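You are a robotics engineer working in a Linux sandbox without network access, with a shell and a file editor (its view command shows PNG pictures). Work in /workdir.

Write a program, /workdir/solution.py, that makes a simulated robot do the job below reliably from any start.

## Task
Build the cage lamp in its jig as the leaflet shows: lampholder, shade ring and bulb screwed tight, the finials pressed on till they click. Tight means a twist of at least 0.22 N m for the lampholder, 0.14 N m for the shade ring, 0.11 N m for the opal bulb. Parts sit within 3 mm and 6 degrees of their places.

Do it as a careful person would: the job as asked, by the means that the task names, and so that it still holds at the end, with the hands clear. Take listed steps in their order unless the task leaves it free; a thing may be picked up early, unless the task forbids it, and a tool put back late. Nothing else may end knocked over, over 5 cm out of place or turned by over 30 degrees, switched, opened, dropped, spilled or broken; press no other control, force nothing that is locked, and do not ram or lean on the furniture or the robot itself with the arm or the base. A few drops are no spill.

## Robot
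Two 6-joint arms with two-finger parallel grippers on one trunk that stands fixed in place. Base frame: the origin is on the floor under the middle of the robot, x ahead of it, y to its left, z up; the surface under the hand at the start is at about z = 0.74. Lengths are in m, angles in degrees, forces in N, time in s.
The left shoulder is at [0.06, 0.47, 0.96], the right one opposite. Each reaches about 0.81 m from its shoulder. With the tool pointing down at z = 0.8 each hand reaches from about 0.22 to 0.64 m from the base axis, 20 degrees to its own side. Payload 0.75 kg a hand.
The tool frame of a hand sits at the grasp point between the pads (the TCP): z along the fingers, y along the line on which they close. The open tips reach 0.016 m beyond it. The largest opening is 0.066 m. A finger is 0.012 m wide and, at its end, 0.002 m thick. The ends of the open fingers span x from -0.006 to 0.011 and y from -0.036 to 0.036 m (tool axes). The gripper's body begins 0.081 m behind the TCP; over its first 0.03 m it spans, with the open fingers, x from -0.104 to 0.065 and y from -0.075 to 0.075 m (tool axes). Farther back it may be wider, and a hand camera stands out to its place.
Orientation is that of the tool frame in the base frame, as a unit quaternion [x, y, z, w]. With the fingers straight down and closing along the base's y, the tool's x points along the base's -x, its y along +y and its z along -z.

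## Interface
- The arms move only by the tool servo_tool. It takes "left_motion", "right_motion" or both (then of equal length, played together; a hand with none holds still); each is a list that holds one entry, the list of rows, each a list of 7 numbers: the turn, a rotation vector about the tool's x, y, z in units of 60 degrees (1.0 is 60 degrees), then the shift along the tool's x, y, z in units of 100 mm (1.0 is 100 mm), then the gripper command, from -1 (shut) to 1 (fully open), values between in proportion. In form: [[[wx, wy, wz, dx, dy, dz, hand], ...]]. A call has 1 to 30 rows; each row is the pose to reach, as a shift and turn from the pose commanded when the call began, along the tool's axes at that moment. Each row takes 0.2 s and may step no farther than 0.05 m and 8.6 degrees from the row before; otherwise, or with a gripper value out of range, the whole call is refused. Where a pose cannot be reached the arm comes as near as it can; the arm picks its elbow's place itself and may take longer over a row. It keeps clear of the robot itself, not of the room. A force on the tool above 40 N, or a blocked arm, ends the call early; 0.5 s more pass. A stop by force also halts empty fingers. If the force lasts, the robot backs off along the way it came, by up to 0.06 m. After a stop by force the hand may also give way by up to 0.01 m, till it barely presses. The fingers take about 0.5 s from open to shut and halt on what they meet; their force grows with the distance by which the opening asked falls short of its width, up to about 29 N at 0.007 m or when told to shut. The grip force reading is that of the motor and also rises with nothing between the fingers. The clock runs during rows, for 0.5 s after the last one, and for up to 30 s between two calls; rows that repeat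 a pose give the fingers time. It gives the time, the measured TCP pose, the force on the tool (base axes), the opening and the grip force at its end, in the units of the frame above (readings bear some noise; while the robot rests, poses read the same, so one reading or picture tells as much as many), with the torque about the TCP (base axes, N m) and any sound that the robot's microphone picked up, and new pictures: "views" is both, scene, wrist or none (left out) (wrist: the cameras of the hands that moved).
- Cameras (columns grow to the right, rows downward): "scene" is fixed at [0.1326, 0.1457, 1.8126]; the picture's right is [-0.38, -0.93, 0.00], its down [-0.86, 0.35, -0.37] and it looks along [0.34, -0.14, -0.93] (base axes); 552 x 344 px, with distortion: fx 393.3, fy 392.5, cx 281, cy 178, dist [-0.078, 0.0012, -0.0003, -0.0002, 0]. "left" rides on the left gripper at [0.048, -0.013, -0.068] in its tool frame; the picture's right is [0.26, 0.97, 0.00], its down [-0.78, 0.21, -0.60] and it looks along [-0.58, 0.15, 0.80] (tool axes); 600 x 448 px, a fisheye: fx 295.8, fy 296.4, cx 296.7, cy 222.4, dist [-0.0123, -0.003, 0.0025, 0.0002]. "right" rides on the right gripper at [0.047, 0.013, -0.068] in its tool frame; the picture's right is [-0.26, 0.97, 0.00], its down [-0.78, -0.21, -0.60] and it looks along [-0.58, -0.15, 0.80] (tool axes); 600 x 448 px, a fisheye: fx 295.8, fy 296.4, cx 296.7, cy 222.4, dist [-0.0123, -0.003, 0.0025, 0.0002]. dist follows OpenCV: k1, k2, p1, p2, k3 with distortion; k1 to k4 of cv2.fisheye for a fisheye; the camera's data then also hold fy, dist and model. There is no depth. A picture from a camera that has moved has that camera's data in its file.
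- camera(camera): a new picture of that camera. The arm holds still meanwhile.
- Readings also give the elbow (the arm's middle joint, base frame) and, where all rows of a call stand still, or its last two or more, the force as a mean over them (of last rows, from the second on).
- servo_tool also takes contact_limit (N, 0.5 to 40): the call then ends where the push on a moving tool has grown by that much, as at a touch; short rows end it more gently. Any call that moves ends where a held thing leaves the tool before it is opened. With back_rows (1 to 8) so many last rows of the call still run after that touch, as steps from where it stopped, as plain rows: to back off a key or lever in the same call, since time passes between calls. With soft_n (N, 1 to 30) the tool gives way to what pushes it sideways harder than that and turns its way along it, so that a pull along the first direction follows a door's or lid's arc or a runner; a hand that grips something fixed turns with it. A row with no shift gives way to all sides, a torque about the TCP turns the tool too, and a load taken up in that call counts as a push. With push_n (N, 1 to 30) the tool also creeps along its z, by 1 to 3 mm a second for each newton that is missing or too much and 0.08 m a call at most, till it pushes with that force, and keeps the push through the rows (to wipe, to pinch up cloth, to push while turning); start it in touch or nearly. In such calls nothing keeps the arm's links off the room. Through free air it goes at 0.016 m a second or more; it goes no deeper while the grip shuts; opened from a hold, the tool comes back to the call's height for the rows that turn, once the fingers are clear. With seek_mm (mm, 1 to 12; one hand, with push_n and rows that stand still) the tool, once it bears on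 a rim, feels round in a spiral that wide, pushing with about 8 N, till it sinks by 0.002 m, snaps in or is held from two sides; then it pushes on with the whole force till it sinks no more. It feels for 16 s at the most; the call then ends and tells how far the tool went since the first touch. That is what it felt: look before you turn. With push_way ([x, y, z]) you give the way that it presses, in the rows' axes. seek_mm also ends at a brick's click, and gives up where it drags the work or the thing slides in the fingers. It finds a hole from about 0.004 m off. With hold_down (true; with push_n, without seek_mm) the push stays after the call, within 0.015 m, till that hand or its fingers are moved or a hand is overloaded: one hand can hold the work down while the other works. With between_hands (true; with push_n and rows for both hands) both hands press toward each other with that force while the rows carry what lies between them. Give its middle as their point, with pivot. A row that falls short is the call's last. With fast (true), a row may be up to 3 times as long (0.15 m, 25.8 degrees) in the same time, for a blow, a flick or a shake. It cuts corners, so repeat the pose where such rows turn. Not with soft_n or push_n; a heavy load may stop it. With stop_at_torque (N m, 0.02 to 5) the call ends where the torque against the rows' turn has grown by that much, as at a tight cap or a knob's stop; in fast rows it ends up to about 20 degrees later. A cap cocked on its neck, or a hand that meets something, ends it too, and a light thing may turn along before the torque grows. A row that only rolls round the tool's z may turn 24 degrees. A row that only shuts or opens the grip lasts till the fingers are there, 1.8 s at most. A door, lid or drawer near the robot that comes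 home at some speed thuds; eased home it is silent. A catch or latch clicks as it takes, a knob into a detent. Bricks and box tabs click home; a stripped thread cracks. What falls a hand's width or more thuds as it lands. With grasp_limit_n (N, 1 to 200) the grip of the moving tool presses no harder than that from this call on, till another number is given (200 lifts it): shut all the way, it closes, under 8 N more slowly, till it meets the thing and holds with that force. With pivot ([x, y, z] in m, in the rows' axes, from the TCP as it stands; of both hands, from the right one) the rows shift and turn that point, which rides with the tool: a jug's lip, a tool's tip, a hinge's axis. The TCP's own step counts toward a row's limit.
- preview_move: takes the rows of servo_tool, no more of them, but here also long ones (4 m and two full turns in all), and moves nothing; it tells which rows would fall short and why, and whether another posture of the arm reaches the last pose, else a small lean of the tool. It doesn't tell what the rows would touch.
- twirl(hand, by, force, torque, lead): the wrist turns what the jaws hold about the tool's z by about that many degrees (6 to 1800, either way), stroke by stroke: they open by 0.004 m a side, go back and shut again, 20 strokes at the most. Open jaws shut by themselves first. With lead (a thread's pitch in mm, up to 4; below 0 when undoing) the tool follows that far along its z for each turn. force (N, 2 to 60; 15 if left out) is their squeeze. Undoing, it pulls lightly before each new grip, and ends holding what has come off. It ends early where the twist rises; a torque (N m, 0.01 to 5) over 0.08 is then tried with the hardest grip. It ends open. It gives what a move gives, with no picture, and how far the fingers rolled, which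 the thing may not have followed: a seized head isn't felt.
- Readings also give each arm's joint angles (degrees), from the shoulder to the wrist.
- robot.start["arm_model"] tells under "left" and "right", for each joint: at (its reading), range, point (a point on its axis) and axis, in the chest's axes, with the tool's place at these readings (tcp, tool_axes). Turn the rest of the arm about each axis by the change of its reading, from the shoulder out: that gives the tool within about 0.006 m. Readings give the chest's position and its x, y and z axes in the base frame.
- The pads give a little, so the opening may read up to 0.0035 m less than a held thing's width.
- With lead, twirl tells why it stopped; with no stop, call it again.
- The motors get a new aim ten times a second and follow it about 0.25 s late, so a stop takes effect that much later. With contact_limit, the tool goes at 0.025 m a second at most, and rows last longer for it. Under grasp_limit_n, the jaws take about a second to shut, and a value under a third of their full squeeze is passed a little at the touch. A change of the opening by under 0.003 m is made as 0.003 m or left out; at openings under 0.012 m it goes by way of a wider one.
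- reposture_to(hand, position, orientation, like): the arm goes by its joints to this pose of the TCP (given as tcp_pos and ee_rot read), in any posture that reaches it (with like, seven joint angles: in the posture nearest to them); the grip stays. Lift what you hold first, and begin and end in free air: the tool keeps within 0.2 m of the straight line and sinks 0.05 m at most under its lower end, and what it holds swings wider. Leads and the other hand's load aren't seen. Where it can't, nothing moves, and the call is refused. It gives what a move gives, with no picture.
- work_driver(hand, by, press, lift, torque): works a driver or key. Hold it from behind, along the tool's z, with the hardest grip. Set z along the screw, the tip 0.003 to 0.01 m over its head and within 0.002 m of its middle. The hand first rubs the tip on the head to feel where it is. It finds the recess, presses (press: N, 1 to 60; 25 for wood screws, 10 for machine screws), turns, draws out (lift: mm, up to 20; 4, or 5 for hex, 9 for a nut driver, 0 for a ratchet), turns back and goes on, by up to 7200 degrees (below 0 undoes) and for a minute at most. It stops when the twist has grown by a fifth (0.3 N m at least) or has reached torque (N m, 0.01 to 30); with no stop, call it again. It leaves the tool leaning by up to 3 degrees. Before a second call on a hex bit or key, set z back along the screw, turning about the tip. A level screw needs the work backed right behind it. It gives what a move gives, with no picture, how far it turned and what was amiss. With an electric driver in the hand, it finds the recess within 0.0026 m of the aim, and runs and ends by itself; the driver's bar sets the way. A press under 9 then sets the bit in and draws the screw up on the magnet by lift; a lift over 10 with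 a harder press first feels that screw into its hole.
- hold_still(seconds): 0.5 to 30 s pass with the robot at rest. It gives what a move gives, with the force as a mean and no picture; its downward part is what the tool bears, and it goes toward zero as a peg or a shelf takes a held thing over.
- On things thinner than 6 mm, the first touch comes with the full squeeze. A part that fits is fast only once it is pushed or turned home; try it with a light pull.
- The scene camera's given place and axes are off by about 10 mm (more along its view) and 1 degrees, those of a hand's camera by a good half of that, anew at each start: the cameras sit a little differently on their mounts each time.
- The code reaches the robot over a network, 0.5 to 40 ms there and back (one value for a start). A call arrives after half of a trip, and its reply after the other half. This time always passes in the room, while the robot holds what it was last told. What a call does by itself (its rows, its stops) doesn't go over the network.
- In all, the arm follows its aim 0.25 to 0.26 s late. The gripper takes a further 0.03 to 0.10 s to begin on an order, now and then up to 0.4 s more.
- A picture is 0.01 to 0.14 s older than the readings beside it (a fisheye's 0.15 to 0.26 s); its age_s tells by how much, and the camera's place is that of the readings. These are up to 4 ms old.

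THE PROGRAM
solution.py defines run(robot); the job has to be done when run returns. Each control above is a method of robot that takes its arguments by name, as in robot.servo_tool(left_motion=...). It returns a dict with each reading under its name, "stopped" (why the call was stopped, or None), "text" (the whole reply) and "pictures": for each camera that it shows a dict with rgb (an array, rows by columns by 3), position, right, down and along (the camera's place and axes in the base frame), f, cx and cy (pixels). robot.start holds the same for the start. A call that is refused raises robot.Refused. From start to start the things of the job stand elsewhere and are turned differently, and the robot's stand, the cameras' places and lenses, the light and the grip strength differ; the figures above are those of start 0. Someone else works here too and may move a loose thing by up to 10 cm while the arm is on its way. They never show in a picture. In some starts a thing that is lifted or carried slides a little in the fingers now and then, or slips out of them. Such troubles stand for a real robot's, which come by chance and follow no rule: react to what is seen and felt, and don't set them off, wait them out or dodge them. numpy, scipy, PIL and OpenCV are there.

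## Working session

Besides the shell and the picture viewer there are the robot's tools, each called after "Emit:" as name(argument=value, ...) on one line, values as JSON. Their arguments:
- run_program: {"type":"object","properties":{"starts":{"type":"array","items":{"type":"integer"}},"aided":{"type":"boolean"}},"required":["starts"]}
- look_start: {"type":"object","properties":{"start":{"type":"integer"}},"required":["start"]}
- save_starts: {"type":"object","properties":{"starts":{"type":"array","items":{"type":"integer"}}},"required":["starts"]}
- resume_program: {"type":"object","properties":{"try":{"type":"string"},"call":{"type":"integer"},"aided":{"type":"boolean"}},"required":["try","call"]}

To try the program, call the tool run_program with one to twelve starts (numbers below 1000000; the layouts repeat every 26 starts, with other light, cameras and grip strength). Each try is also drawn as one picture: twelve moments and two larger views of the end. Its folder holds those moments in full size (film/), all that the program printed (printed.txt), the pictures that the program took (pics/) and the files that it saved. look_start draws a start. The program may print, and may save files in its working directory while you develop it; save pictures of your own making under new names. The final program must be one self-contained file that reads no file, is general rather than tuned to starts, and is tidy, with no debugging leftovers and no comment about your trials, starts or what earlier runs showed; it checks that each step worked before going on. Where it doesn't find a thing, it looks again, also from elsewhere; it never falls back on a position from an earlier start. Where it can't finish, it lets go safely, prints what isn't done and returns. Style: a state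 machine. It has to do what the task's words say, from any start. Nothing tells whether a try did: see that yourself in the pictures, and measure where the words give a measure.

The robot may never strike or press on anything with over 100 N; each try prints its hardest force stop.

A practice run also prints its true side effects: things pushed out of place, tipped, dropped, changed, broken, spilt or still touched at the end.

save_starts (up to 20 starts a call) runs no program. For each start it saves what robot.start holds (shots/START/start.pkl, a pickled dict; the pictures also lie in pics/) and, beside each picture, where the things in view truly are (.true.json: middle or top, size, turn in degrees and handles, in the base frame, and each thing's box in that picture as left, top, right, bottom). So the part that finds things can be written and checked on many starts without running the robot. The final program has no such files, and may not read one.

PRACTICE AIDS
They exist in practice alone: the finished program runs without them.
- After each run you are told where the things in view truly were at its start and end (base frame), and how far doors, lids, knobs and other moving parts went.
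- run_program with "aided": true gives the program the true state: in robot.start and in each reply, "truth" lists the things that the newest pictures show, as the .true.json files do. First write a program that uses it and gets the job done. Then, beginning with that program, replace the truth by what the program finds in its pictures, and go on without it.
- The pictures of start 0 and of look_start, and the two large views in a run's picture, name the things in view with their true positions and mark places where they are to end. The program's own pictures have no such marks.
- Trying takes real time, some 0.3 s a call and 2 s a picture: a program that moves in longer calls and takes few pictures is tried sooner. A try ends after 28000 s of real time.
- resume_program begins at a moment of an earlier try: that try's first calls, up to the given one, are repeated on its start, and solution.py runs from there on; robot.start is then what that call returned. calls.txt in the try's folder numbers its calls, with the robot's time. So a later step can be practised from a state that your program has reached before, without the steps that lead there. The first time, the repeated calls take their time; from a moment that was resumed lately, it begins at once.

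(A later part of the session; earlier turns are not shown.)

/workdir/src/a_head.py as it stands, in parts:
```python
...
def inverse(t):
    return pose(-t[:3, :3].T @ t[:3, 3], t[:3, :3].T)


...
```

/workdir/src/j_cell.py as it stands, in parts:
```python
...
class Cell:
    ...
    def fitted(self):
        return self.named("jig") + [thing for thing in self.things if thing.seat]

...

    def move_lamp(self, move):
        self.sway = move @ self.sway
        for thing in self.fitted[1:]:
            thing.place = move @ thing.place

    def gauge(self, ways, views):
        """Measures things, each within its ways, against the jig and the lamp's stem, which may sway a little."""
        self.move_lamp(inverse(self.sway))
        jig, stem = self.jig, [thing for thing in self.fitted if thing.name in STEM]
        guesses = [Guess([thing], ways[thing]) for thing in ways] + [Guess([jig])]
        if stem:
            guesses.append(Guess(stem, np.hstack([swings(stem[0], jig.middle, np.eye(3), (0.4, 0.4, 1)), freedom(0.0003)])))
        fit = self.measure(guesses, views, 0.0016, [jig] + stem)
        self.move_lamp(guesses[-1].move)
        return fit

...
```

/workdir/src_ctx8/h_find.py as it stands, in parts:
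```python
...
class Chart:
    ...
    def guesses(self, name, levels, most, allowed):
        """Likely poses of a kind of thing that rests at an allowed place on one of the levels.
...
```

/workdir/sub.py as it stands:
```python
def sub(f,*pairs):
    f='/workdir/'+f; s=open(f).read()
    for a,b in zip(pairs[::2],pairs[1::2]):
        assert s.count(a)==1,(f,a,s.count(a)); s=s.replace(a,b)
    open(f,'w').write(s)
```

```bash
cd /workdir; python - <<'E'
from sub import sub
sub('src/j_cell.py','''    def move_lamp(self, move):
        self.sway = move @ self.sway
        for thing in self.fitted[1:]:
            thing.place = move @ thing.place
''','''    def sway_lamp(self, sway):
        for thing in self.fitted[1:]:
            thing.place = sway @ inverse(self.sway) @ thing.place
        self.sway = sway
''','self.move_lamp(inverse(self.sway))','self.sway_lamp(np.eye(4))','self.move_lamp(guesses[-1].move)','self.sway_lamp(guesses[-1].move)')
E
sed -n '/PLAN cord/,/PLAN collar/p' runs/017_start14/log.txt | cut -c1-230
```

```text
  PLAN cord grip right cost 0.9 lean 24>24
FETCH cord grip (call 35, 84s, cpu 35) wall 04:33:59
  37 112.6s servo r24  hold[3.6 1.4 -47.9][0.3 0.3 0.0] w32.0 F[-1 -1 -2] T[0.05 -0.12 0.04]  
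  38 camera right
  FIT 0038_2_cordgrip 1 cord grip 0.58/172 d[0.7 0.3 0.9][-0.2 -2.3 -0.4] drift [-0.3 0.1 0.9]
GRASP cord grip (call 37, 113s, cpu 35) wall 04:34:23
  39 115.0s servo r9  hold[0.3 0.3 1.8][-0.1 0.2 0.1] w32.0 F[4 2 -2] T[-0.07 -0.01 0.02]  
  40 116.0s servo r1 grasp_limit_n=200  hold[0.1 0.2 1.8][-0.0 0.2 0.2] w13.4 F[7 5 -0] T[-0.14 0.05 -0.05]  
  41 117.9s servo r7  seat[103.8 -195.4 24.9][1.1 -2.1 -61.1] w13.4 F[5 4 -3] T[0.14 -0.06 0.01]  
BRING cord grip (call 41, 118s, cpu 35) wall 04:34:28
  42 122.7s servo l21   w65.9 F[2 0 2] T[-0.06 0.12 -0.03]  
  43 127.0s servo r18  seat[-3.2 -1.5 30.1][-0.4 0.5 0.2] w13.4 F[-6 -6 -2] T[0.11 -0.19 -0.02]  
ALIGN cord grip (call 43, 127s, cpu 35) wall 04:34:40
  44 camera right
  45 132.5s servo l23   w65.9 F[-3 1 -2] T[-0.09 -0.12 0.13]  
  46 camera left
  FIT 0046_3_cordgrip 2 cord grip 0.70/325 d[-0.1 -2.0 -2.1][-3.2 1.1 -0.7] | jig 0.70/336 drift [-1.0 0.7 -0.8 0.6 -0.5 -0.8]
INSERT cord grip (call 45, 132s, cpu 35) wall 04:34:51
  47 135.4s servo r11  seat[-2.0 -0.4 21.3][-0.2 0.2 0.3] w13.4 F[0 1 -3] T[0.17 -0.14 -0.01]  
  48 137.1s servo r6  seat[-0.0 1.0 20.7][0.2 -0.2 -0.2] w13.4 F[-9 -9 0] T[0.14 -0.04 -0.02]  
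  49 142.1s servo r22  seat[0.4 -0.1 15.7][-0.8 4.3 -0.4] w13.4 F[7 8 -1] T[-0.11 0.22 -0.05]  
  50 145.6s servo r15  seat[3.9 5.3 11.5][1.2 -0.6 -0.3] w13.4 F[-3 -3 7] T[-0.09 0.13 -0.11]  
  51 147.3s servo r6  seat[5.0 7.5 10.9][1.8 -1.1 -0.3] w13.4 F[-6 -7 7] T[0.25 -0.30 -0.09]  
  52 149.3s servo r7  seat[6.2 9.0 10.2][2.2 -1.4 -0.5] w13.4 F[-2 -3 16] T[-0.23 0.42 -0.07]  
  SETBACK the cord grip did not go all the way down
RECOVER cord grip (call 52, 149s, cpu 35) wall 04:35:14
  53 151.2s servo r7  seat[5.0 6.2 30.6][1.8 -1.2 -0.6] w13.4 F[-4 -4 -3] T[0.18 -0.09 -0.06]  
BRING cord grip (call 53, 151s, cpu 35) wall 04:35:16
  54 152.6s servo r4  seat[-0.5 -2.8 30.6][-0.3 0.2 -0.1] w13.4 F[-1 -2 -3] T[-0.04 0.09 0.02]  
ALIGN cord grip (call 54, 153s, cpu 35) wall 04:35:18
  55 camera right
  56 camera left
  57 camera left
  FIT 0057_4_cordgrip 3 cord grip 0.71/469 d[-3.5 -5.0 1.5][-4.9 2.9 -1.7] | jig 0.69/471 drift [-0.2 0.7 -0.5 0.8 -0.6 -0.3 0.9 -0.9 -0.5]
INSERT cord grip (call 54, 153s, cpu 36) wall 04:35:25
  58 156.7s servo r14  seat[1.4 -0.7 22.8][-0.2 -0.1 0.0] w13.4 F[6 6 -2] T[-0.07 0.18 0.02]  
  59 158.6s servo r7  seat[2.8 1.4 21.1][0.3 -0.6 -0.0] w13.4 F[-4 -3 1] T[0.13 -0.19 -0.05]  
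  60 163.6s servo r22  seat[0.8 1.3 17.3][-3.9 0.1 -0.5] w13.4 F[-5 -4 -1] T[0.23 -0.07 -0.14]  
  61 167.1s servo r15  seat[4.7 8.4 12.0][1.5 -0.6 -0.8] w13.4 F[-5 -5 4] T[0.38 -0.20 -0.24]  
  62 169.1s servo r6  seat[5.1 9.1 11.7][2.0 -1.1 -0.5] w13.4 F[-2 -1 6] T[0.26 -0.06 -0.16]  
  63 171.0s servo r7  seat[6.4 10.4 11.1][2.7 -1.3 -0.8] w13.4 F[-6 -6 14] T[0.16 -0.12 -0.20]  
  SETBACK the cord grip did not go all the way down
RECOVER cord grip (call 63, 171s, cpu 36) wall 04:35:48
  64 172.9s servo r7  seat[6.7 8.9 32.4][2.5 -1.5 -0.4] w13.4 F[1 2 -2] T[0.05 -0.17 0.03]  
REPLAN cord grip (call 64, 173s, cpu 36) wall 04:35:50
BRING cord grip (call 64, 173s, cpu 37) wall 04:35:51
  65 178.8s servo l23   w65.9 F[-3 -1 -1] T[0.07 -0.12 0.01]  
  66 183.9s servo r22  seat[-0.9 0.4 32.5][0.1 0.1 0.1] w13.4 F[1 1 -2] T[-0.24 -0.01 -0.12]  
ALIGN cord grip (call 66, 184s, cpu 37) wall 04:36:05
  67 camera right
  68 189.3s servo l23   w65.9 F[5 -2 -1] T[0.08 -0.02 -0.08]  
  69 camera left
  70 camera left
  FIT 0070_5_cordgrip 3 cord grip 0.80/377 d[-6.7 -0.9 0.4][-0.0 5.7 0.1] | jig 0.71/523 drift [-0.1 1.3 0.2 0.7 -0.7 0.7 0.8 0.0 0.1]
INSERT cord grip (call 68, 189s, cpu 38) wall 04:36:17
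  71 192.8s servo r12  seat[-2.7 -0.5 20.7][-0.1 0.4 -0.0] w13.4 F[4 7 -4] T[-0.10 0.08 -0.13]  
  72 194.5s servo r6  seat[0.7 3.9 20.6][0.7 -0.2 0.2] w13.4 F[4 9 0] T[-0.16 0.29 -0.13]  
  73 199.4s servo r21  seat[1.1 -0.1 17.5][-0.8 4.2 -0.2] w13.4 F[-2 -4 -2] T[-0.25 0.00 -0.09]  
  74 202.9s servo r15  seat[10.5 1.3 13.4][0.6 -1.4 -0.2] w13.4 F[1 1 6] T[-0.23 -0.12 0.01]  
  75 204.7s servo r6  seat[11.5 1.4 12.8][1.1 -1.7 0.0] w13.4 F[-4 -9 10] T[-0.14 -0.17 0.03]  
  76 206.7s servo r7  seat[12.6 2.0 12.3][1.2 -1.9 -0.0] w13.4 F[-2 -3 14] T[-0.48 0.21 -0.19]  
  SETBACK the cord grip did not go all the way down
RECOVER cord grip (call 76, 207s, cpu 38) wall 04:36:42
  77 208.6s servo r7  seat[7.3 -1.5 14.1][0.8 -0.5 -1.1] w13.4 F[8 14 -12] T[0.14 -0.12 -0.07]  
REPLAN cord grip (call 77, 209s, cpu 38) wall 04:36:47
BRING cord grip (call 77, 209s, cpu 39) wall 04:36:47
  78 212.1s servo r27  seat[24.8 -6.5 30.5][-5.0 2.2 -47.7] w13.4 F[3 4 -1] T[0.17 0.01 0.05] stopped in row 9 (right hand): the force on the tool passed its limit at 40 N (the readings are from after the stop); the commanded pose
  79 212.9s repos r  seat[22.6 -5.7 30.5][-5.2 2.2 -47.5] w13.4 F[1 1 -2] T[-0.15 -0.01 -0.06]  stops so far: 1, the hardest at 40 N
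  SETBACK the right arm stopped in row 9 (right hand): the force on the tool passed its limit at 40 N (the readings are from after the stop); the commanded pose is now the measured one
RECOVER cord grip (call 79, 213s, cpu 39) wall 04:36:54
REPLAN cord grip (call 79, 213s, cpu 39) wall 04:36:54
BRING cord grip (call 79, 213s, cpu 40) wall 04:36:55
  80 218.8s servo r22  seat[0.4 -0.4 32.0][-0.0 -0.1 -0.3] w13.4 F[0 0 -3] T[0.01 -0.17 0.02]   stops so far: 1, the hardest at 40 N
ALIGN cord grip (call 80, 219s, cpu 40) wall 04:37:04
  81 camera right
  82 camera left
  83 camera left
  FIT 0083_6_cordgrip 3 cord grip 0.70/514 d[-3.9 -6.6 1.1][-5.2 3.0 1.1] | jig 0.72/504 drift [-1.2 0.5 -0.0 0.5 0.3 -0.1 0.4 0.5 0.0]
INSERT cord grip (call 80, 219s, cpu 41) wall 04:37:11
  84 224.1s servo r19  seat[0.9 -1.0 23.9][-0.0 -0.0 -0.0] w13.4 F[2 1 -3] T[-0.03 0.18 0.06]   stops so far: 1, the hardest at 40 N
  85 226.4s servo r9  seat[0.8 1.2 19.5][0.2 -0.1 0.1] w13.4 F[-6 -6 0] T[0.11 -0.15 -0.14]   stops so far: 1, the hardest at 40 N
  86 231.5s servo r23  seat[1.9 2.4 16.2][-0.5 4.3 -0.3] w13.4 F[3 3 -3] T[0.21 0.06 0.03]   stops so far: 1, the hardest at 40 N
  87 235.9s servo r19  seat[5.6 9.2 13.6][1.7 -1.2 -0.7] w13.4 F[3 4 2] T[0.37 -0.17 -0.24]   stops so far: 1, the hardest at 40 N
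  88 237.9s servo r7  seat[5.5 9.7 13.4][2.1 -1.3 -0.4] w13.4 F[-1 -1 8] T[-0.10 -0.01 -0.18]   stops so far: 1, the hardest at 40 N
  89 240.1s servo r8  seat[6.9 11.4 12.8][2.5 -1.5 -0.7] w13.4 F[-6 -5 12] T[-0.06 0.02 -0.15]   stops so far: 1, the hardest at 40 N
  SETBACK the cord grip did not go all the way down
RECOVER cord grip (call 89, 240s, cpu 41) wall 04:37:39
  90 242.6s servo r10  seat[4.2 7.1 14.5][1.3 -0.3 -0.7] w13.4 F[7 6 -10] T[-0.34 0.22 0.08]   stops so far: 1, the hardest at 40 N
REPLAN cord grip (call 90, 243s, cpu 41) wall 04:37:42
BRING cord grip (call 90, 243s, cpu 42) wall 04:37:43
  91 247.9s servo r16  seat[-18.7 34.1 97.7][6.6 9.6 31.4] w13.4 F[2 1 -7] T[0.20 -0.04 -0.01]   stops so far: 1, the hardest at 40 N
  92 251.6s servo r16  seat[-1.3 0.2 31.6][-0.1 0.3 -0.1] w13.4 F[-4 -6 -3] T[0.03 -0.08 0.04]   stops so far: 1, the hardest at 40 N
ALIGN cord grip (call 92, 252s, cpu 43) wall 04:37:56
  93 camera right
  94 camera left
  95 camera left
  FIT 0095_7_cordgrip 3 cord grip 0.82/395 d[-8.4 -1.0 0.6][-0.5 8.3 -0.6] | jig 0.70/487 drift [0.3 1.9 0.8 0.6 0.4 -0.2 0.5 1.1 0.3]
INSERT cord grip (call 92, 252s, cpu 43) wall 04:38:02
  96 256.0s servo r16  seat[-0.8 -0.2 21.4][0.0 0.6 0.0] w13.4 F[-2 -4 -3] T[0.10 -0.02 0.18]   stops so far: 1, the hardest at 40 N
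  97 258.0s servo r7  seat[0.7 2.3 20.4][0.5 -0.2 0.1] w13.4 F[0 1 0] T[-0.16 -0.02 -0.19]   stops so far: 1, the hardest at 40 N
  98 262.7s servo r21  seat[2.3 4.1 21.3][-3.3 -0.1 -0.1] w13.4 F[1 1 2] T[-0.01 -0.06 0.07]   stops so far: 1, the hardest at 40 N
  99 267.7s servo r22  seat[0.8 3.1 21.0][-0.4 3.6 2.3] w13.4 F[3 7 1] T[-0.07 0.23 0.07]   stops so far: 1, the hardest at 40 N
  100 270.0s servo r9  seat[0.9 3.1 25.5][3.9 1.8 -2.3] w13.4 F[2 2 -3] T[0.00 -0.04 0.04]   stops so far: 1, the hardest at 40 N
  101 273.9s servo r17  seat[0.6 -1.4 15.7][0.4 0.5 -2.6] w13.4 F[-2 -8 4] T[0.22 -0.09 0.09]   stops so far: 1, the hardest at 40 N
  102 276.1s servo r8  seat[1.4 -0.3 -0.4][-0.1 -0.3 -0.2] w13.4 F[-4 -5 4] T[-0.30 -0.19 -0.28]   stops so far: 1, the hardest at 40 N
RELEASE cord grip (call 102, 276s, cpu 43) wall 04:38:35
  103 277.0s servo r1 grasp_limit_n=200  hold[1.4 3.2 -1.9][-1.3 -8.0 0.0] w31.4 F[-1 -1 0] T[-0.09 -0.01 -0.17]   stops so far: 1, the hardest at 40 N
  104 279.4s servo r9  hold[7.8 3.6 -52.6][-1.7 -7.9 0.4] w31.4 F[1 3 -2] T[-0.11 -0.14 -0.09]   stops so far: 1, the hardest at 40 N
VERIFY cord grip (call 104, 279s, cpu 43) wall 04:38:39
  105 camera left
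  106 camera right
  FIT 0106_8_cordgrip 2 cord grip 0.77/290 d[0.2 -0.1 0.1][-0.0 -0.3 -0.9] | jig 0.66/323 drift [0.5 0.3 -0.2 0.2 1.1 -0.5]
  FIT 0106_9_cordgrip 2 cord grip 0.43/380 d[0.4 -0.3 -0.9][-0.3 -1.0 -1.4] | jig 0.66/323 drift [0.3 0.7 0.1 0.6 1.0 -0.8]
CHOOSE cord grip (call 104, 279s, cpu 44) wall 04:38:42
  PLAN collar left cost 0.4 lean 24>24
```

```bash
cd /workdir; for n in 0 14 15 17; do echo == $n; awk '/^[A-Z]/{s=$1; if(s=="INSERT"||s=="PROBE")print $1,$2,$3} (s=="INSERT"||s=="PROBE") && /servo|SETBACK|FIT/ {print}' runs/017_start$n/log.txt | sed -E 's/ T\[.*//; s/\| (jig|rib).*//; s/ [0-9.]+s servo//' | awk '/hoop/{exit} 1' | if [ $n = 14 ]; then sed -n '/INSERT collar/,$p'; else cat; fi | cut -c1-110 > v/ins$n.txt; done; cat v/ins0.txt v/ins14.txt
```

```text
== 0
== 14
== 15
== 17
INSERT cord grip
  56 r6  seat[0.4 -1.1 24.1][-0.1 0.2 -0.0] w13.4 F[2 1 -2]
  57 r7  seat[1.7 -0.1 20.7][0.3 -0.4 -0.2] w13.4 F[-9 -9 -1]
  58 r26  seat[-0.4 0.1 16.2][-0.5 4.4 0.1] w13.3 F[0 1 -2]
  59 r17  seat[1.2 1.9 9.4][0.6 -0.6 -0.0] w13.3 F[-1 -2 8]
  60 r6  seat[1.9 3.6 7.0][0.7 -0.5 0.1] w13.3 F[3 3 12]
  61 r7  seat[2.8 4.7 2.3][1.0 -0.9 0.1] w13.3 F[-5 -5 11]
INSERT collar (call
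  76 r4  seat[-0.1 0.2 70.5][0.0 0.0 0.1] w53.1 F[1 1 -2]
  77 r6  seat[-0.8 -0.2 61.0][-0.2 0.2 0.2] w53.1 F[1 1 -1]
  78 r8  seat[-0.9 -0.7 48.3][-0.2 0.2 0.1] w53.1 F[6 7 -2]
  79 r12  seat[0.0 0.4 0.6][-0.0 -0.0 0.1] w53.1 F[-6 -5 3]
INSERT hub (call
  92 r12  seat[-0.3 -1.6 44.9][-0.4 -0.1 -0.0] w30.4 F[6 3 -2]
  93 r10  seat[-0.5 -1.0 32.2][-0.2 -0.2 0.3] w30.4 F[4 2 -3]
  94 r12  seat[0.6 0.6 0.8][0.3 -0.0 -0.3] w30.4 F[-1 -1 -1]
PROBE rib (call
  112 l6  seat[-0.0 0.9 22.6][0.2 0.2 0.2] w5.0 F[7 -8 -0]
  113 l7  seat[4.2 1.4 20.0][-0.3 -0.2 0.2] w5.0 F[3 -3 2]
  FIT 0115_19_rib 2 rib 0.81/277 d[-4.2 0.4 1.2][0.3 1.6 -0.2] 
  116 l20  seat[4.8 0.9 20.7][3.7 -0.3 0.4] w5.1 F[2 -2 3]
  FIT 0118_20_rib 2 rib 0.75/270 d[-2.7 2.9 0.4][1.0 1.1 -0.6] 
  119 l18  seat[6.9 1.4 19.3][-0.0 3.7 0.7] w5.1 F[10 -10 4]
  FIT 0121_21_rib 2 rib 0.79/247 d[-3.5 0.8 1.8][0.4 1.5 0.5] 
  122 l23  seat[7.4 0.6 21.9][3.5 -0.5 -0.2] w5.0 F[9 -9 5]
  FIT 0124_22_rib 2 rib 0.80/243 d[1.3 1.5 -0.7][1.0 -0.3 0.1] 
  125 l22  seat[6.4 1.4 20.3][-0.1 3.8 -0.3] w5.1 F[1 -1 2]
  FIT 0127_23_rib 2 rib 0.81/229 d[-0.7 -0.6 0.9][-0.0 0.8 0.8] 
  SETBACK the rib did not go in
PROBE rib (call
  133 l10  seat[6.5 2.2 19.4][-0.3 -0.5 0.4] w5.0 F[6 -7 1]
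  FIT 0135_25_rib 2 rib 0.81/284 d[-2.2 -0.8 0.7][-0.2 0.9 0.2] 
  136 l30  seat[5.9 1.9 20.7][-0.0 3.8 0.6] w5.1 F[0 1 0]
  FIT 0138_26_rib 2 rib 0.82/239 d[-0.7 -0.1 0.5][-0.2 0.5 -0.2] 
  139 l26  seat[5.3 0.1 21.5][3.5 -0.4 1.0] w5.0 F[-1 3 1]
  FIT 0141_27_rib 2 rib 0.78/260 d[-0.7 1.9 -0.4][0.7 0.0 -0.4] 
  142 l23  seat[-1.0 -1.1 14.9][0.6 4.5 -0.5] w5.0 F[2 -2 -1]
  143 l29  seat[-1.5 -1.2 4.8][-0.0 0.1 -0.2] w5.0 F[2 -1 -2]
  144 l8  seat[1.9 -0.2 -0.2][-0.4 -0.3 0.2] w5.0 F[4 -5 0]
  FIT 0146_28_rib 2 rib 0.77/253 d[-1.6 0.1 0.1][-0.1 0.8 0.1] 
PROBE rib (call
  169 r6  seat[0.3 -1.0 21.5][-0.3 0.1 -0.1] w5.0 F[-1 -0 1]
  170 r7  seat[0.9 -0.5 14.0][-0.2 -0.1 0.0] w5.0 F[6 3 -0]
  171 r6  seat[-0.4 -0.8 3.4][-0.2 0.0 0.2] w5.0 F[-2 -1 -1]
  172 r6  seat[2.1 -0.6 -1.0][0.1 -0.0 -0.3] w5.0 F[7 4 2]
  FIT 0174_34_rib 2 rib 0.82/214 d[-1.2 0.3 0.3][0.6 0.8 -0.1] 
PROBE rib (call
  190 l7  seat[-0.9 0.7 21.7][0.2 0.3 0.1] w5.6 F[0 1 -2]
  191 l8  seat[0.1 1.3 14.4][0.1 0.2 0.4] w5.6 F[-1 1 -2]
  192 l7  seat[-0.4 -0.1 4.0][-0.0 0.2 -0.1] w5.6 F[1 -1 -3]
  193 l7  seat[2.3 0.8 -0.1][-0.3 -0.2 0.4] w5.6 F[-2 2 0]
  FIT 0195_39_rib 2 rib 0.73/201 d[-1.6 -0.9 0.3][-0.3 1.4 -0.5] 
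PROBE rib (call
  219 r7  seat[1.8 0.6 25.3][0.3 -0.1 0.2] w4.5 F[10 7 2]
  220 r8  seat[2.8 -0.1 20.9][0.2 -0.4 -0.2] w4.5 F[-8 -5 -1]
  FIT 0222_45_rib 2 rib 0.67/279 d[-0.4 0.1 -0.1][-0.0 0.2 0.0] 
  223 r23  seat[3.8 -0.7 20.3][-0.1 3.8 -0.1] w4.5 F[-13 -8 -4]
  FIT 0225_46_rib 2 rib 0.70/281 d[-3.3 1.2 0.9][0.9 1.3 1.1] 
  226 r24  seat[0.6 1.6 14.6][-4.0 0.4 0.7] w4.5 F[-2 -2 -2]
  227 r23  seat[0.5 1.0 7.1][0.1 -0.2 0.1] w4.5 F[-2 -2 -2]
  228 r6  seat[1.1 -0.5 -0.2][0.3 -0.2 0.1] w4.5 F[-4 -3 -2]
  FIT 0230_47_rib 2 rib 0.69/261 d[-1.3 0.5 0.5][0.1 0.4 -0.5] 
PROBE rib (call
  255 r6  seat[0.2 1.2 24.8][0.2 0.1 -0.3] w5.0 F[1 2 0]
  256 r8  seat[-1.3 -0.6 13.8][-0.3 0.4 0.4] w5.0 F[-2 -3 -1]
  257 r8  seat[0.7 -0.1 4.8][0.2 0.1 -0.4] w5.0 F[4 6 -0]
  258 r6  seat[-0.0 2.3 -1.1][0.4 -0.1 -0.3] w5.0 F[3 4 0]
  FIT 0260_53_rib 2 rib 0.62/258 d[-0.4 -1.1 0.7][-1.3 -0.2 0.1] 
PROBE rib (call
  284 r6  seat[0.6 -0.7 24.0][-0.1 0.0 -0.4] w4.2 F[2 3 0]
  285 r7  seat[-0.5 0.0 14.7][-0.1 0.1 -0.0] w4.2 F[-0 0 0]
  286 r7  seat[-0.1 0.3 5.1][0.3 0.1 -0.3] w4.2 F[2 3 -0]
  287 r6  seat[0.6 2.1 1.1][0.4 -0.3 -0.0] w4.2 F[-3 0 3]
  FIT 0289_59_rib 2 rib 0.77/254 d[-1.3 -1.2 -1.0][-0.3 0.6 -1.2] 
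INSERT collar (call
  120 l5  seat[1.5 2.0 69.3][0.0 -0.0 0.0] w51.8 F[5 -6 -2]
  121 l6  seat[-0.9 3.2 59.1][0.3 0.4 0.1] w51.8 F[2 -3 -2]
  122 l8  seat[-1.0 3.0 46.3][0.2 0.3 0.1] w51.8 F[5 -5 -2]
  123 l12  seat[-0.5 0.9 0.5][-0.1 -0.2 0.1] w51.8 F[5 -6 -0]
INSERT hub (call
  138 r9  seat[-2.3 -0.2 39.7][-0.4 0.6 -0.1] w30.7 F[0 -0 -5]
  139 r8  seat[-0.5 -1.0 29.4][-0.3 0.3 -0.1] w30.7 F[3 4 -4]
  140 r9  seat[1.3 0.8 -0.2][0.2 -0.3 -0.1] w30.7 F[-3 -3 2]
PROBE rib (call
  160 l6  seat[-1.4 1.3 22.3][-0.1 0.2 0.0] w5.1 F[1 -2 -1]
  161 l8  seat[2.6 0.9 20.6][-0.5 -0.3 0.5] w5.1 F[0 1 2]
  FIT 0163_22_rib 2 rib 0.86/216 d[-3.0 1.3 0.3][0.2 0.8 -0.9] 
  164 l24  seat[5.4 -0.6 20.8][3.4 0.0 0.3] w5.1 F[6 -4 3]
  FIT 0166_23_rib 2 rib 0.87/199 d[-1.7 3.5 0.2][1.1 0.7 -1.2] 
  167 l18  seat[5.8 0.1 20.3][-0.3 3.7 0.9] w5.1 F[-1 1 2]
  FIT 0169_24_rib 2 rib 0.87/195 d[-2.5 1.3 1.0][0.4 1.0 -0.3] 
  170 l24  seat[5.4 -0.8 21.5][3.3 -0.1 -0.1] w5.1 F[6 -5 5]
  FIT 0172_25_rib 2 rib 0.86/190 d[-0.2 1.6 -0.1][0.8 -0.0 -0.5] 
  173 l24  seat[7.1 1.6 20.9][-0.3 3.4 -0.0] w5.1 F[-1 1 2]
  FIT 0175_26_rib 2 rib 0.87/190 d[0.2 -0.8 0.2][-0.1 0.4 0.3] 
  SETBACK the rib did not go in
PROBE rib (call
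  184 l7  seat[4.9 2.7 20.1][-0.6 -0.3 0.5] w5.1 F[-2 2 1]
  FIT 0186_28_rib 2 rib 0.78/254 d[-0.9 -0.7 -0.1][-0.2 0.3 -0.0] 
  187 l17  seat[0.2 4.3 22.6][0.6 3.0 0.9] w5.1 F[-8 8 -1]
  188 l17  seat[0.7 0.3 15.0][0.3 4.2 0.1] w5.1 F[4 -4 0]
  189 l28  seat[-0.6 0.3 3.7][0.1 0.1 -0.3] w5.1 F[4 -3 -1]
  190 l8  seat[1.3 0.7 -0.4][-0.5 0.1 0.6] w5.1 F[-3 3 0]
  FIT 0192_29_rib 2 rib 0.76/239 d[-0.8 -0.3 0.0][0.1 0.4 0.1] 
PROBE rib (call
  215 r6  seat[1.5 -1.7 21.6][-0.4 -0.1 -0.1] w5.1 F[6 3 0]
  216 r7  seat[3.8 -0.9 20.2][0.1 -0.2 -0.6] w5.1 F[-5 -3 -0]
  FIT 0218_35_rib 2 rib 0.83/228 d[-0.4 0.1 0.2][0.4 0.4 0.2] 
  219 r24  seat[1.6 -0.2 14.5][-0.6 4.3 -0.0] w5.1 F[-8 -4 0]
  220 r19  seat[-0.4 0.8 3.8][-0.2 -0.4 0.3] w5.1 F[6 4 -0]
  221 r6  seat[1.7 0.1 -1.0][0.3 0.1 -0.6] w5.1 F[6 3 1]
  FIT 0223_36_rib 2 rib 0.84/214 d[-1.1 -0.3 0.3][0.2 0.4 0.5] 
PROBE rib (call
  240 l6  seat[-0.2 0.8 23.2][-0.1 0.5 0.4] w5.8 F[1 -0 -2]
  241 l8  seat[-1.2 0.6 13.5][-0.2 0.4 0.3] w5.8 F[-4 4 -3]
  242 l7  seat[-0.8 0.4 2.7][-0.1 0.2 0.1] w5.8 F[0 0 -2]
  243 l6  seat[0.0 0.9 -0.6][-0.6 0.1 0.2] w5.8 F[-2 2 -0]
  FIT 0245_41_rib 2 rib 0.76/163 d[-0.0 -0.5 0.7][-0.5 0.5 0.2] 
PROBE rib (call
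  271 r7  seat[1.1 -1.7 23.2][-0.2 -0.3 -0.1] w3.8 F[3 3 -1]
  272 r6  seat[2.6 -0.8 20.7][0.3 -0.3 -0.2] w3.8 F[-5 -4 -1]
  FIT 0274_47_rib 2 rib 0.73/297 d[0.4 0.2 0.3][0.5 0.1 -0.1] 
  275 r22  seat[2.1 0.2 15.0][-0.4 4.0 0.3] w3.8 F[2 2 -0]
  276 r21  seat[0.4 -0.1 4.0][-0.3 -0.1 0.2] w3.8 F[-2 0 -3]
  277 r6  seat[3.8 -1.3 -1.0][0.3 -0.2 -0.2] w4.2 F[1 -1 2]
  FIT 0279_48_rib 2 rib 0.65/267 d[0.3 0.5 -1.0][0.5 -0.0 -0.9] 
PROBE rib (call
  295 l7  seat[-1.4 -0.5 23.4][-0.3 0.4 0.0] w5.8 F[4 -5 -0]
  296 l6  seat[-1.9 0.7 11.5][-0.1 0.4 0.3] w5.8 F[3 -4 -2]
  297 l6  seat[-1.4 -0.3 0.1][-0.3 0.3 0.0] w5.8 F[2 -4 -1]
  FIT 0299_53_rib 2 rib 0.76/172 d[0.1 -0.5 0.5][0.3 -0.1 0.4] 
PROBE rib (call
  323 r6  seat[-1.0 -0.4 24.6][0.1 0.3 -0.1] w3.8 F[-2 -2 -0]
  324 r9  seat[0.1 0.2 16.7][0.1 0.0 -0.1] w3.8 F[-0 -0 0]
  325 r6  seat[0.6 0.2 9.0][0.0 -0.1 -0.2] w3.8 F[-0 -1 -0]
  326 r6  seat[0.4 0.2 1.4][0.0 0.1 0.1] w3.8 F[-1 -4 0]
  FIT 0328_59_rib 2 rib 0.75/255 d[-0.7 -0.7 0.1][-0.0 -0.1 -0.3] 
```

```bash
cd /workdir; cat v/ins15.txt v/ins17.txt
```

```text
INSERT cord grip
  48 r6  seat[-0.7 -0.8 23.4][-0.0 0.3 -0.2] w13.4 F[2 2 -3]
  49 r7  seat[0.0 0.0 14.8][0.2 0.0 -0.2] w13.4 F[0 -1 -2]
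  50 r7  seat[0.3 0.5 0.6][0.2 -0.2 -0.2] w13.4 F[-3 -3 2]
INSERT collar (call
  76 r6  seat[-1.3 -1.0 68.5][-0.3 0.5 -0.1] w53.1 F[0 -0 -2]
  77 r7  seat[-1.2 -0.2 60.5][-0.1 0.4 -0.2] w53.1 F[0 -1 -3]
  78 r8  seat[-1.2 -0.2 47.9][-0.3 0.3 0.1] w53.1 F[1 0 -3]
  79 r14  seat[0.8 0.2 0.7][0.1 -0.2 -0.1] w53.1 F[-4 -3 4]
INSERT hub (call
  93 r5  seat[-1.2 -1.9 53.2][-0.3 0.4 -0.3] w30.7 F[-3 -3 -5]
  94 r7  seat[-1.8 -0.5 43.4][-0.2 0.3 0.1] w30.7 F[-0 -0 -3]
  95 r8  seat[-1.1 -0.7 30.2][-0.3 0.3 -0.2] w30.7 F[-1 -2 -5]
  96 r10  seat[2.1 0.8 0.2][0.1 -0.4 0.1] w30.7 F[-2 -2 3]
PROBE rib (call
  124 r6  seat[1.3 -1.6 21.2][-0.1 0.0 0.3] w4.6 F[7 6 2]
  125 r7  seat[4.0 0.2 19.9][0.2 -0.9 -0.2] w4.6 F[-0 -2 1]
  FIT 0127_20_rib 2 rib 0.89/267 d[-1.7 -1.4 0.5][-0.4 0.7 0.3] 
  128 r30  seat[5.5 3.3 19.8][0.8 3.2 -0.1] w4.6 F[2 1 1]
  FIT 0130_21_rib 2 rib 0.89/275 d[-3.0 -1.1 1.0][-0.4 1.3 0.1] 
  131 r21  seat[5.1 2.8 19.8][-3.6 0.4 0.3] w4.6 F[4 3 3]
  FIT 0133_22_rib 2 rib 0.87/271 d[-3.1 -2.8 0.9][-1.0 0.9 0.3] 
  134 r20  seat[5.5 3.0 19.1][1.0 3.5 -0.5] w4.6 F[4 3 1]
  FIT 0136_23_rib 2 rib 0.90/274 d[-3.9 -1.9 1.6][-0.7 1.6 0.0] 
  137 r23  seat[1.8 1.4 13.7][-4.0 1.1 -0.7] w4.6 F[3 2 -0]
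  138 r23  seat[1.2 0.3 4.5][-0.1 -0.0 0.1] w4.6 F[3 1 -0]
  139 r6  seat[3.5 1.4 -1.3][0.4 -0.5 -0.2] w4.6 F[1 1 1]
  FIT 0141_24_rib 2 rib 0.89/248 d[-3.2 -1.5 1.0][-0.7 1.0 0.2] 
PROBE rib (call
  164 r5  seat[-0.6 -2.9 22.3][-0.5 0.3 0.0] w5.1 F[-3 0 -2]
  165 r7  seat[3.8 -1.9 19.9][0.3 0.1 -1.0] w5.2 F[-2 -1 2]
  FIT 0167_30_rib 2 rib 0.83/216 d[-2.9 -0.6 1.0][-0.5 1.5 0.6] 
  168 r19  seat[0.6 0.5 14.6][0.5 4.4 -0.1] w5.1 F[7 1 0]
  169 r17  seat[-1.4 1.2 4.7][-0.4 0.3 -0.0] w5.1 F[0 1 -2]
  170 r6  seat[1.1 0.5 -0.7][0.3 0.6 -1.0] w5.2 F[7 1 1]
  FIT 0172_31_rib 2 rib 0.86/211 d[-0.9 -0.6 0.4][0.1 0.5 0.3] 
PROBE rib (call
  197 r6  seat[-1.5 0.5 22.3][0.1 0.3 0.1] w5.1 F[-4 -5 -0]
  198 r6  seat[0.7 3.5 20.6][0.2 -0.1 0.6] w5.1 F[-1 -1 1]
  FIT 0200_37_rib 2 rib 0.76/91 d[-1.9 -1.4 0.4][-1.3 1.2 -0.7] 
  201 r16  seat[1.6 3.0 21.0][0.2 3.6 0.4] w5.1 F[-4 -5 -0]
  FIT 0203_38_rib 2 rib 0.80/87 d[-2.4 0.6 -0.2][0.1 1.4 -0.7] 
  204 r19  seat[0.1 4.2 19.7][-3.8 0.7 0.8] w5.2 F[1 2 2]
  FIT 0206_39_rib 2 rib 0.77/86 d[-2.4 -1.1 1.4][-0.6 1.3 -0.5] 
  207 r19  seat[1.3 3.4 20.9][0.2 3.7 0.1] w5.2 F[-2 -3 0]
  FIT 0209_40_rib 2 rib 0.80/78 d[-3.2 0.7 0.3][0.3 2.3 -0.6] 
  210 r20  seat[0.9 2.4 20.3][-4.2 0.8 0.1] w5.2 F[0 -0 0]
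  FIT 0212_41_rib 2 rib 0.76/77 d[-0.6 -0.3 0.4][-0.4 0.5 0.1] 
  SETBACK the rib did not go in
PROBE rib (call
  219 r6  seat[-0.5 0.7 23.3][0.4 0.1 -0.2] w5.1 F[6 8 -1]
  220 r6  seat[0.8 3.3 20.8][0.2 -0.3 0.5] w5.1 F[2 3 1]
  FIT 0222_43_rib 2 rib 0.78/252 d[-2.1 -0.7 0.4][-0.6 1.0 -0.7] 
  223 r19  seat[0.5 2.6 20.9][-3.8 0.7 0.1] w5.1 F[3 4 0]
  FIT 0225_44_rib 2 rib 0.80/251 d[-0.1 -0.4 -0.1][-0.0 0.2 -0.1] 
  226 r21  seat[1.3 4.0 20.6][0.4 3.7 1.2] w5.1 F[-3 -4 0]
  FIT 0228_45_rib 2 rib 0.80/251 d[-1.4 0.0 0.7][-0.2 1.0 -0.2] 
  229 r20  seat[0.8 3.4 21.0][-4.3 0.4 0.0] w5.2 F[3 5 2]
  FIT 0231_46_rib 2 rib 0.79/251 d[-1.3 -0.5 0.4][-0.6 0.9 -0.0] 
  232 r19  seat[1.4 4.2 21.6][0.1 3.6 0.3] w5.2 F[4 7 2]
  FIT 0234_47_rib 2 rib 0.80/247 d[-2.9 0.6 0.0][0.3 1.5 -1.2] 
  SETBACK the rib did not go in
PROBE rib (call
  240 r5  seat[-0.9 0.5 23.5][0.0 0.2 0.0] w5.1 F[-2 -4 1]
  241 r7  seat[0.0 0.1 14.7][0.3 0.2 -0.1] w5.1 F[0 -0 0]
  242 r6  seat[-0.5 0.0 6.4][0.2 0.2 -0.0] w5.1 F[-4 -6 0]
  243 r6  seat[-0.2 2.5 -0.3][-0.2 0.0 0.6] w5.1 F[-0 2 -0]
  FIT 0245_49_rib 2 rib 0.82/229 d[-0.0 -1.4 -0.0][-0.5 0.2 0.2] 
PROBE rib (call
  271 r5  seat[0.7 -1.8 22.3][-0.4 -0.1 -0.0] w4.1 F[-1 -0 -3]
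  272 r7  seat[2.2 -0.7 15.0][-0.3 -0.2 -0.2] w4.1 F[1 1 -3]
  273 r6  seat[1.5 -1.1 6.0][-0.3 -0.2 0.2] w4.1 F[7 2 1]
  274 r6  seat[4.0 -5.4 -2.5][-0.0 -0.2 -0.5] w4.2 F[4 -0 -0]
  FIT 0276_55_rib 2 rib 0.69/253 d[-3.1 3.7 1.5][2.1 1.1 1.2] 
PROBE rib (call
  300 r6  seat[0.0 -0.9 23.2][-0.2 0.1 0.0] w4.1 F[-2 -3 -3]
  301 r7  seat[0.4 1.4 15.0][0.1 0.1 0.1] w4.1 F[4 4 1]
  302 r6  seat[0.4 0.8 5.2][-0.0 0.0 0.2] w4.1 F[-3 -4 -3]
  303 r6  seat[-1.7 5.3 -2.1][0.2 -0.2 0.5] w4.2 F[6 11 4]
  FIT 0305_61_rib 2 rib 0.74/221 d[0.9 -3.3 1.6][-1.1 -0.9 -1.6] 
PROBE rib (call
  330 r6  seat[0.7 -1.1 22.3][-0.1 0.1 -0.2] w4.1 F[-0 1 -0]
  331 r7  seat[0.5 -0.3 14.8][-0.1 0.1 -0.0] w4.1 F[-1 1 0]
  332 r7  seat[0.5 -0.1 4.9][-0.0 0.0 -0.0] w4.1 F[5 5 1]
  333 r6  seat[0.5 1.9 1.2][0.3 -0.4 0.1] w4.1 F[-4 -2 2]
  FIT 0335_67_rib 2 rib 0.74/239 d[1.2 -2.7 3.6][-1.1 0.1 -0.2] 
  336 r21  seat[3.1 -0.4 15.6][0.2 3.7 -0.2] w4.1 F[5 2 5]
  337 r18  seat[2.7 -1.9 8.5][-0.1 -0.4 -0.3] w4.1 F[-4 -3 1]
  338 r6  seat[4.3 2.1 9.4][0.6 -1.0 -0.1] w4.1 F[1 0 11]
  FIT 0340_68_rib 2 rib 0.68/292 d[3.4 -5.9 -1.8][-1.7 -0.6 -2.9] 
  341 r19  seat[5.0 -5.5 13.3][-4.1 1.0 -0.8] w4.2 F[1 -1 7]
  342 r18  seat[9.7 -0.4 15.1][0.8 -1.5 -0.5] w4.1 F[-2 -2 11]
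  FIT 0344_69_rib 2 rib 0.72/228 d[1.6 -3.1 2.0][0.0 -0.9 -2.8] 
  345 r6  seat[15.3 -3.0 31.7][0.6 -1.8 -1.0] w4.7 F[3 -2 12]
  346 r22  seat[8.2 -1.4 11.3][0.6 3.7 -1.4] w0.8 F[5 2 12]
  SETBACK the right arm lost the rib
INSERT cord grip
  47 r10  seat[-1.5 -1.3 21.7][-0.2 0.3 0.2] w13.2 F[4 4 -2]
  48 r6  seat[-1.0 -1.0 13.8][-0.2 -0.0 -0.2] w13.2 F[-1 -2 -2]
  49 r7  seat[-0.0 0.4 0.0][0.3 -0.1 -0.1] w13.2 F[-3 -3 -0]
INSERT collar (call
  64 l6  seat[-0.3 0.8 69.2][0.1 0.2 0.1] w53.1 F[8 -8 -1]
  65 l6  seat[-2.0 0.7 58.4][0.3 0.3 -0.0] w53.1 F[7 -8 -2]
  66 l7  seat[-0.8 0.5 47.2][0.2 0.1 -0.1] w53.1 F[6 -6 -2]
  67 l12  seat[1.0 -0.4 1.2][-0.4 -0.3 0.3] w53.1 F[7 -7 4]
INSERT hub (call
  82 r5  seat[-0.1 -1.7 50.7][-0.6 0.3 -0.0] w29.7 F[1 2 -3]
  83 r7  seat[-1.2 -1.2 39.1][-0.5 0.2 0.1] w29.7 F[9 10 -3]
  84 r7  seat[-0.5 -1.8 29.3][-0.4 0.2 0.1] w29.7 F[6 7 -4]
  85 r9  seat[0.4 -0.2 0.2][0.2 -0.2 -0.1] w29.7 F[1 1 -1]
PROBE rib (call
  103 l6  seat[-1.0 0.7 22.0][0.2 0.2 -0.1] w5.0 F[3 -2 0]
  104 l10  seat[0.4 1.1 13.9][0.3 0.1 0.2] w5.0 F[4 -3 -0]
  105 l8  seat[0.6 0.6 2.5][0.2 0.1 0.2] w5.0 F[3 -3 -2]
  106 l7  seat[2.8 0.4 -1.4][-0.1 -0.3 0.4] w5.0 F[-0 0 1]
  FIT 0108_18_rib 2 rib 0.76/299 d[-2.5 -0.2 1.5][0.2 1.0 -0.5] 
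PROBE rib (call
  123 l9  seat[-0.2 1.7 20.5][0.3 0.1 0.1] w4.3 F[12 -14 5]
  124 l7  seat[2.3 0.0 19.7][-0.2 -0.5 0.1] w4.3 F[6 -7 3]
  FIT 0126_23_rib 2 rib 0.87/297 d[-2.3 1.6 0.8][0.5 0.8 -0.3] 
  127 l18  seat[-0.2 3.3 23.1][3.5 0.4 -0.1] w4.3 F[-10 10 -4]
  128 l17  seat[-0.2 -1.1 14.0][4.1 0.6 -0.1] w4.3 F[-4 5 -5]
  129 l29  seat[-1.2 1.2 2.5][0.0 0.5 -0.0] w4.3 F[1 0 -3]
  130 l6  seat[2.3 -0.2 -0.9][-0.2 -0.2 0.1] w4.3 F[1 -1 0]
  FIT 0132_24_rib 2 rib 0.85/269 d[-2.0 0.6 0.4][0.4 0.8 0.0] 
PROBE rib (call
  148 l7  seat[-1.0 0.1 23.8][-0.0 0.2 0.1] w5.3 F[-1 0 -2]
  149 l9  seat[0.1 0.6 14.9][0.1 0.2 0.3] w5.3 F[1 0 -2]
  150 l8  seat[0.4 0.0 5.7][0.1 0.2 0.3] w5.6 F[-0 0 -3]
  151 l8  seat[2.6 0.0 0.2][-0.3 -0.4 0.4] w5.3 F[1 -1 0]
  FIT 0153_29_rib 2 rib 0.76/213 d[-1.9 -0.0 0.2][-0.1 1.0 -1.3] 
PROBE rib (call
  169 l7  seat[-0.1 1.5 22.7][0.2 -0.1 0.1] w4.3 F[8 -7 1]
  170 l7  seat[0.8 0.9 15.6][0.1 -0.2 -0.3] w4.3 F[5 -5 2]
  171 l7  seat[1.2 0.6 6.3][0.1 -0.2 -0.1] w4.3 F[9 -7 3]
  172 l7  seat[1.2 -2.6 -1.7][-0.3 -0.3 0.2] w4.3 F[14 -12 6]
  FIT 0174_34_rib 2 rib 0.82/278 d[-0.7 1.5 0.9][0.6 0.1 -0.2] 
PROBE rib (call
  192 l5  seat[-0.0 -0.7 22.8][-0.0 0.3 -0.1] w5.0 F[-2 4 -3]
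  193 l6  seat[-0.6 -0.6 14.2][-0.1 0.3 0.0] w5.0 F[-1 4 -3]
  194 l6  seat[-1.5 -0.6 3.4][-0.0 0.3 0.1] w5.0 F[-1 0 -2]
  195 l6  seat[-0.7 -0.9 0.2][-0.0 -0.2 -0.1] w5.0 F[0 -4 4]
  FIT 0197_39_rib 2 rib 0.81/164 d[-0.1 1.7 -0.4][0.5 0.1 0.3] 
PROBE rib (call
  222 r5  seat[-2.2 1.7 22.3][0.1 0.4 0.1] w4.0 F[2 3 -1]
  223 r7  seat[1.0 4.7 20.7][0.7 -0.4 0.2] w4.0 F[3 4 4]
  FIT 0225_45_rib 2 rib 0.60/325 d[1.5 -0.8 0.7][0.2 -0.4 -1.6] 
  226 r24  seat[1.5 3.3 21.6][-0.3 3.5 0.1] w4.0 F[1 0 2]
  FIT 0228_46_rib 2 rib 0.68/276 d[-0.9 1.5 0.6][0.6 -0.4 1.2] 
  229 r19  seat[0.9 5.2 22.3][-3.6 -0.7 0.7] w4.3 F[5 9 8]
  FIT 0231_47_rib 2 rib 0.70/320 d[0.7 -3.7 -0.5][-2.0 -0.0 -0.7] 
  232 r22  seat[2.6 2.1 22.0][-0.4 3.5 -0.6] w4.0 F[-3 -5 1]
  FIT 0234_48_rib 2 rib 0.70/304 d[-2.2 2.2 0.1][1.2 1.0 0.4] 
  235 r19  seat[0.2 2.0 22.0][-3.8 -0.5 -0.5] w4.0 F[-5 -10 -0]
  FIT 0237_49_rib 2 rib 0.69/331 d[1.2 -0.7 -0.0][-0.4 -0.4 -0.7] 
  SETBACK the rib did not go in
PROBE rib (call
  243 r5  seat[0.4 1.6 22.8][0.2 0.0 0.0] w4.0 F[5 8 -0]
  244 r7  seat[-0.8 0.3 16.4][-0.1 -0.2 0.2] w4.0 F[-4 -5 -3]
  245 r6  seat[-0.4 1.9 12.0][0.5 -0.2 0.0] w4.0 F[-2 -2 -0]
  246 r5  seat[-1.5 3.7 10.6][0.7 -0.3 0.3] w4.0 F[-4 -4 3]
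  FIT 0248_51_rib 2 rib 0.66/239 d[14.1 7.7 11.8][5.4 -9.4 -0.2] 
  249 r21  seat[10.7 8.8 30.8][2.6 -6.6 -0.6] w4.0 F[-9 -12 -4]
  250 r21  seat[1.7 1.0 24.9][-2.7 -1.3 -0.3] w4.0 F[-10 -15 -4]
  251 r20  seat[0.4 3.3 21.1][-3.5 -0.5 -0.2] w4.0 F[4 5 4]
  FIT 0253_52_rib 2 rib 0.63/234 d[-1.9 -0.2 -0.9][0.0 0.6 0.5] 
  254 r19  seat[2.2 3.8 22.5][-0.3 3.5 0.6] w4.0 F[4 6 5]
  FIT 0256_53_rib 2 rib 0.68/264 d[-1.1 0.0 0.3][-0.3 0.6 0.0] 
  257 r20  seat[0.3 2.1 23.0][-3.6 -0.8 -0.4] w4.0 F[-9 -16 -5]
  FIT 0259_54_rib 2 rib 0.63/273 d[1.3 -1.5 -1.1][-0.9 0.1 -0.8] 
  260 r23  seat[1.5 3.3 21.7][-0.2 3.5 -0.4] w4.0 F[7 10 6]
  FIT 0262_55_rib 2 rib 0.65/243 d[-1.5 1.7 0.7][0.8 0.4 1.0] 
  SETBACK the rib did not go in
PROBE rib (call
  268 r5  seat[0.0 1.5 25.5][0.1 -0.1 -0.0] w4.0 F[-2 -3 -3]
  269 r8  seat[-0.5 -1.0 15.3][0.0 0.1 -0.3] w4.0 F[-5 -6 -5]
  270 r6  seat[0.5 1.1 7.4][0.1 0.0 -0.0] w4.0 F[6 10 2]
  271 r6  seat[0.4 1.2 0.9][0.2 -0.1 0.1] w4.0 F[6 9 3]
  FIT 0273_57_rib 2 rib 0.65/219 d[-0.2 -2.6 0.5][-0.6 -0.1 -1.7] 
```

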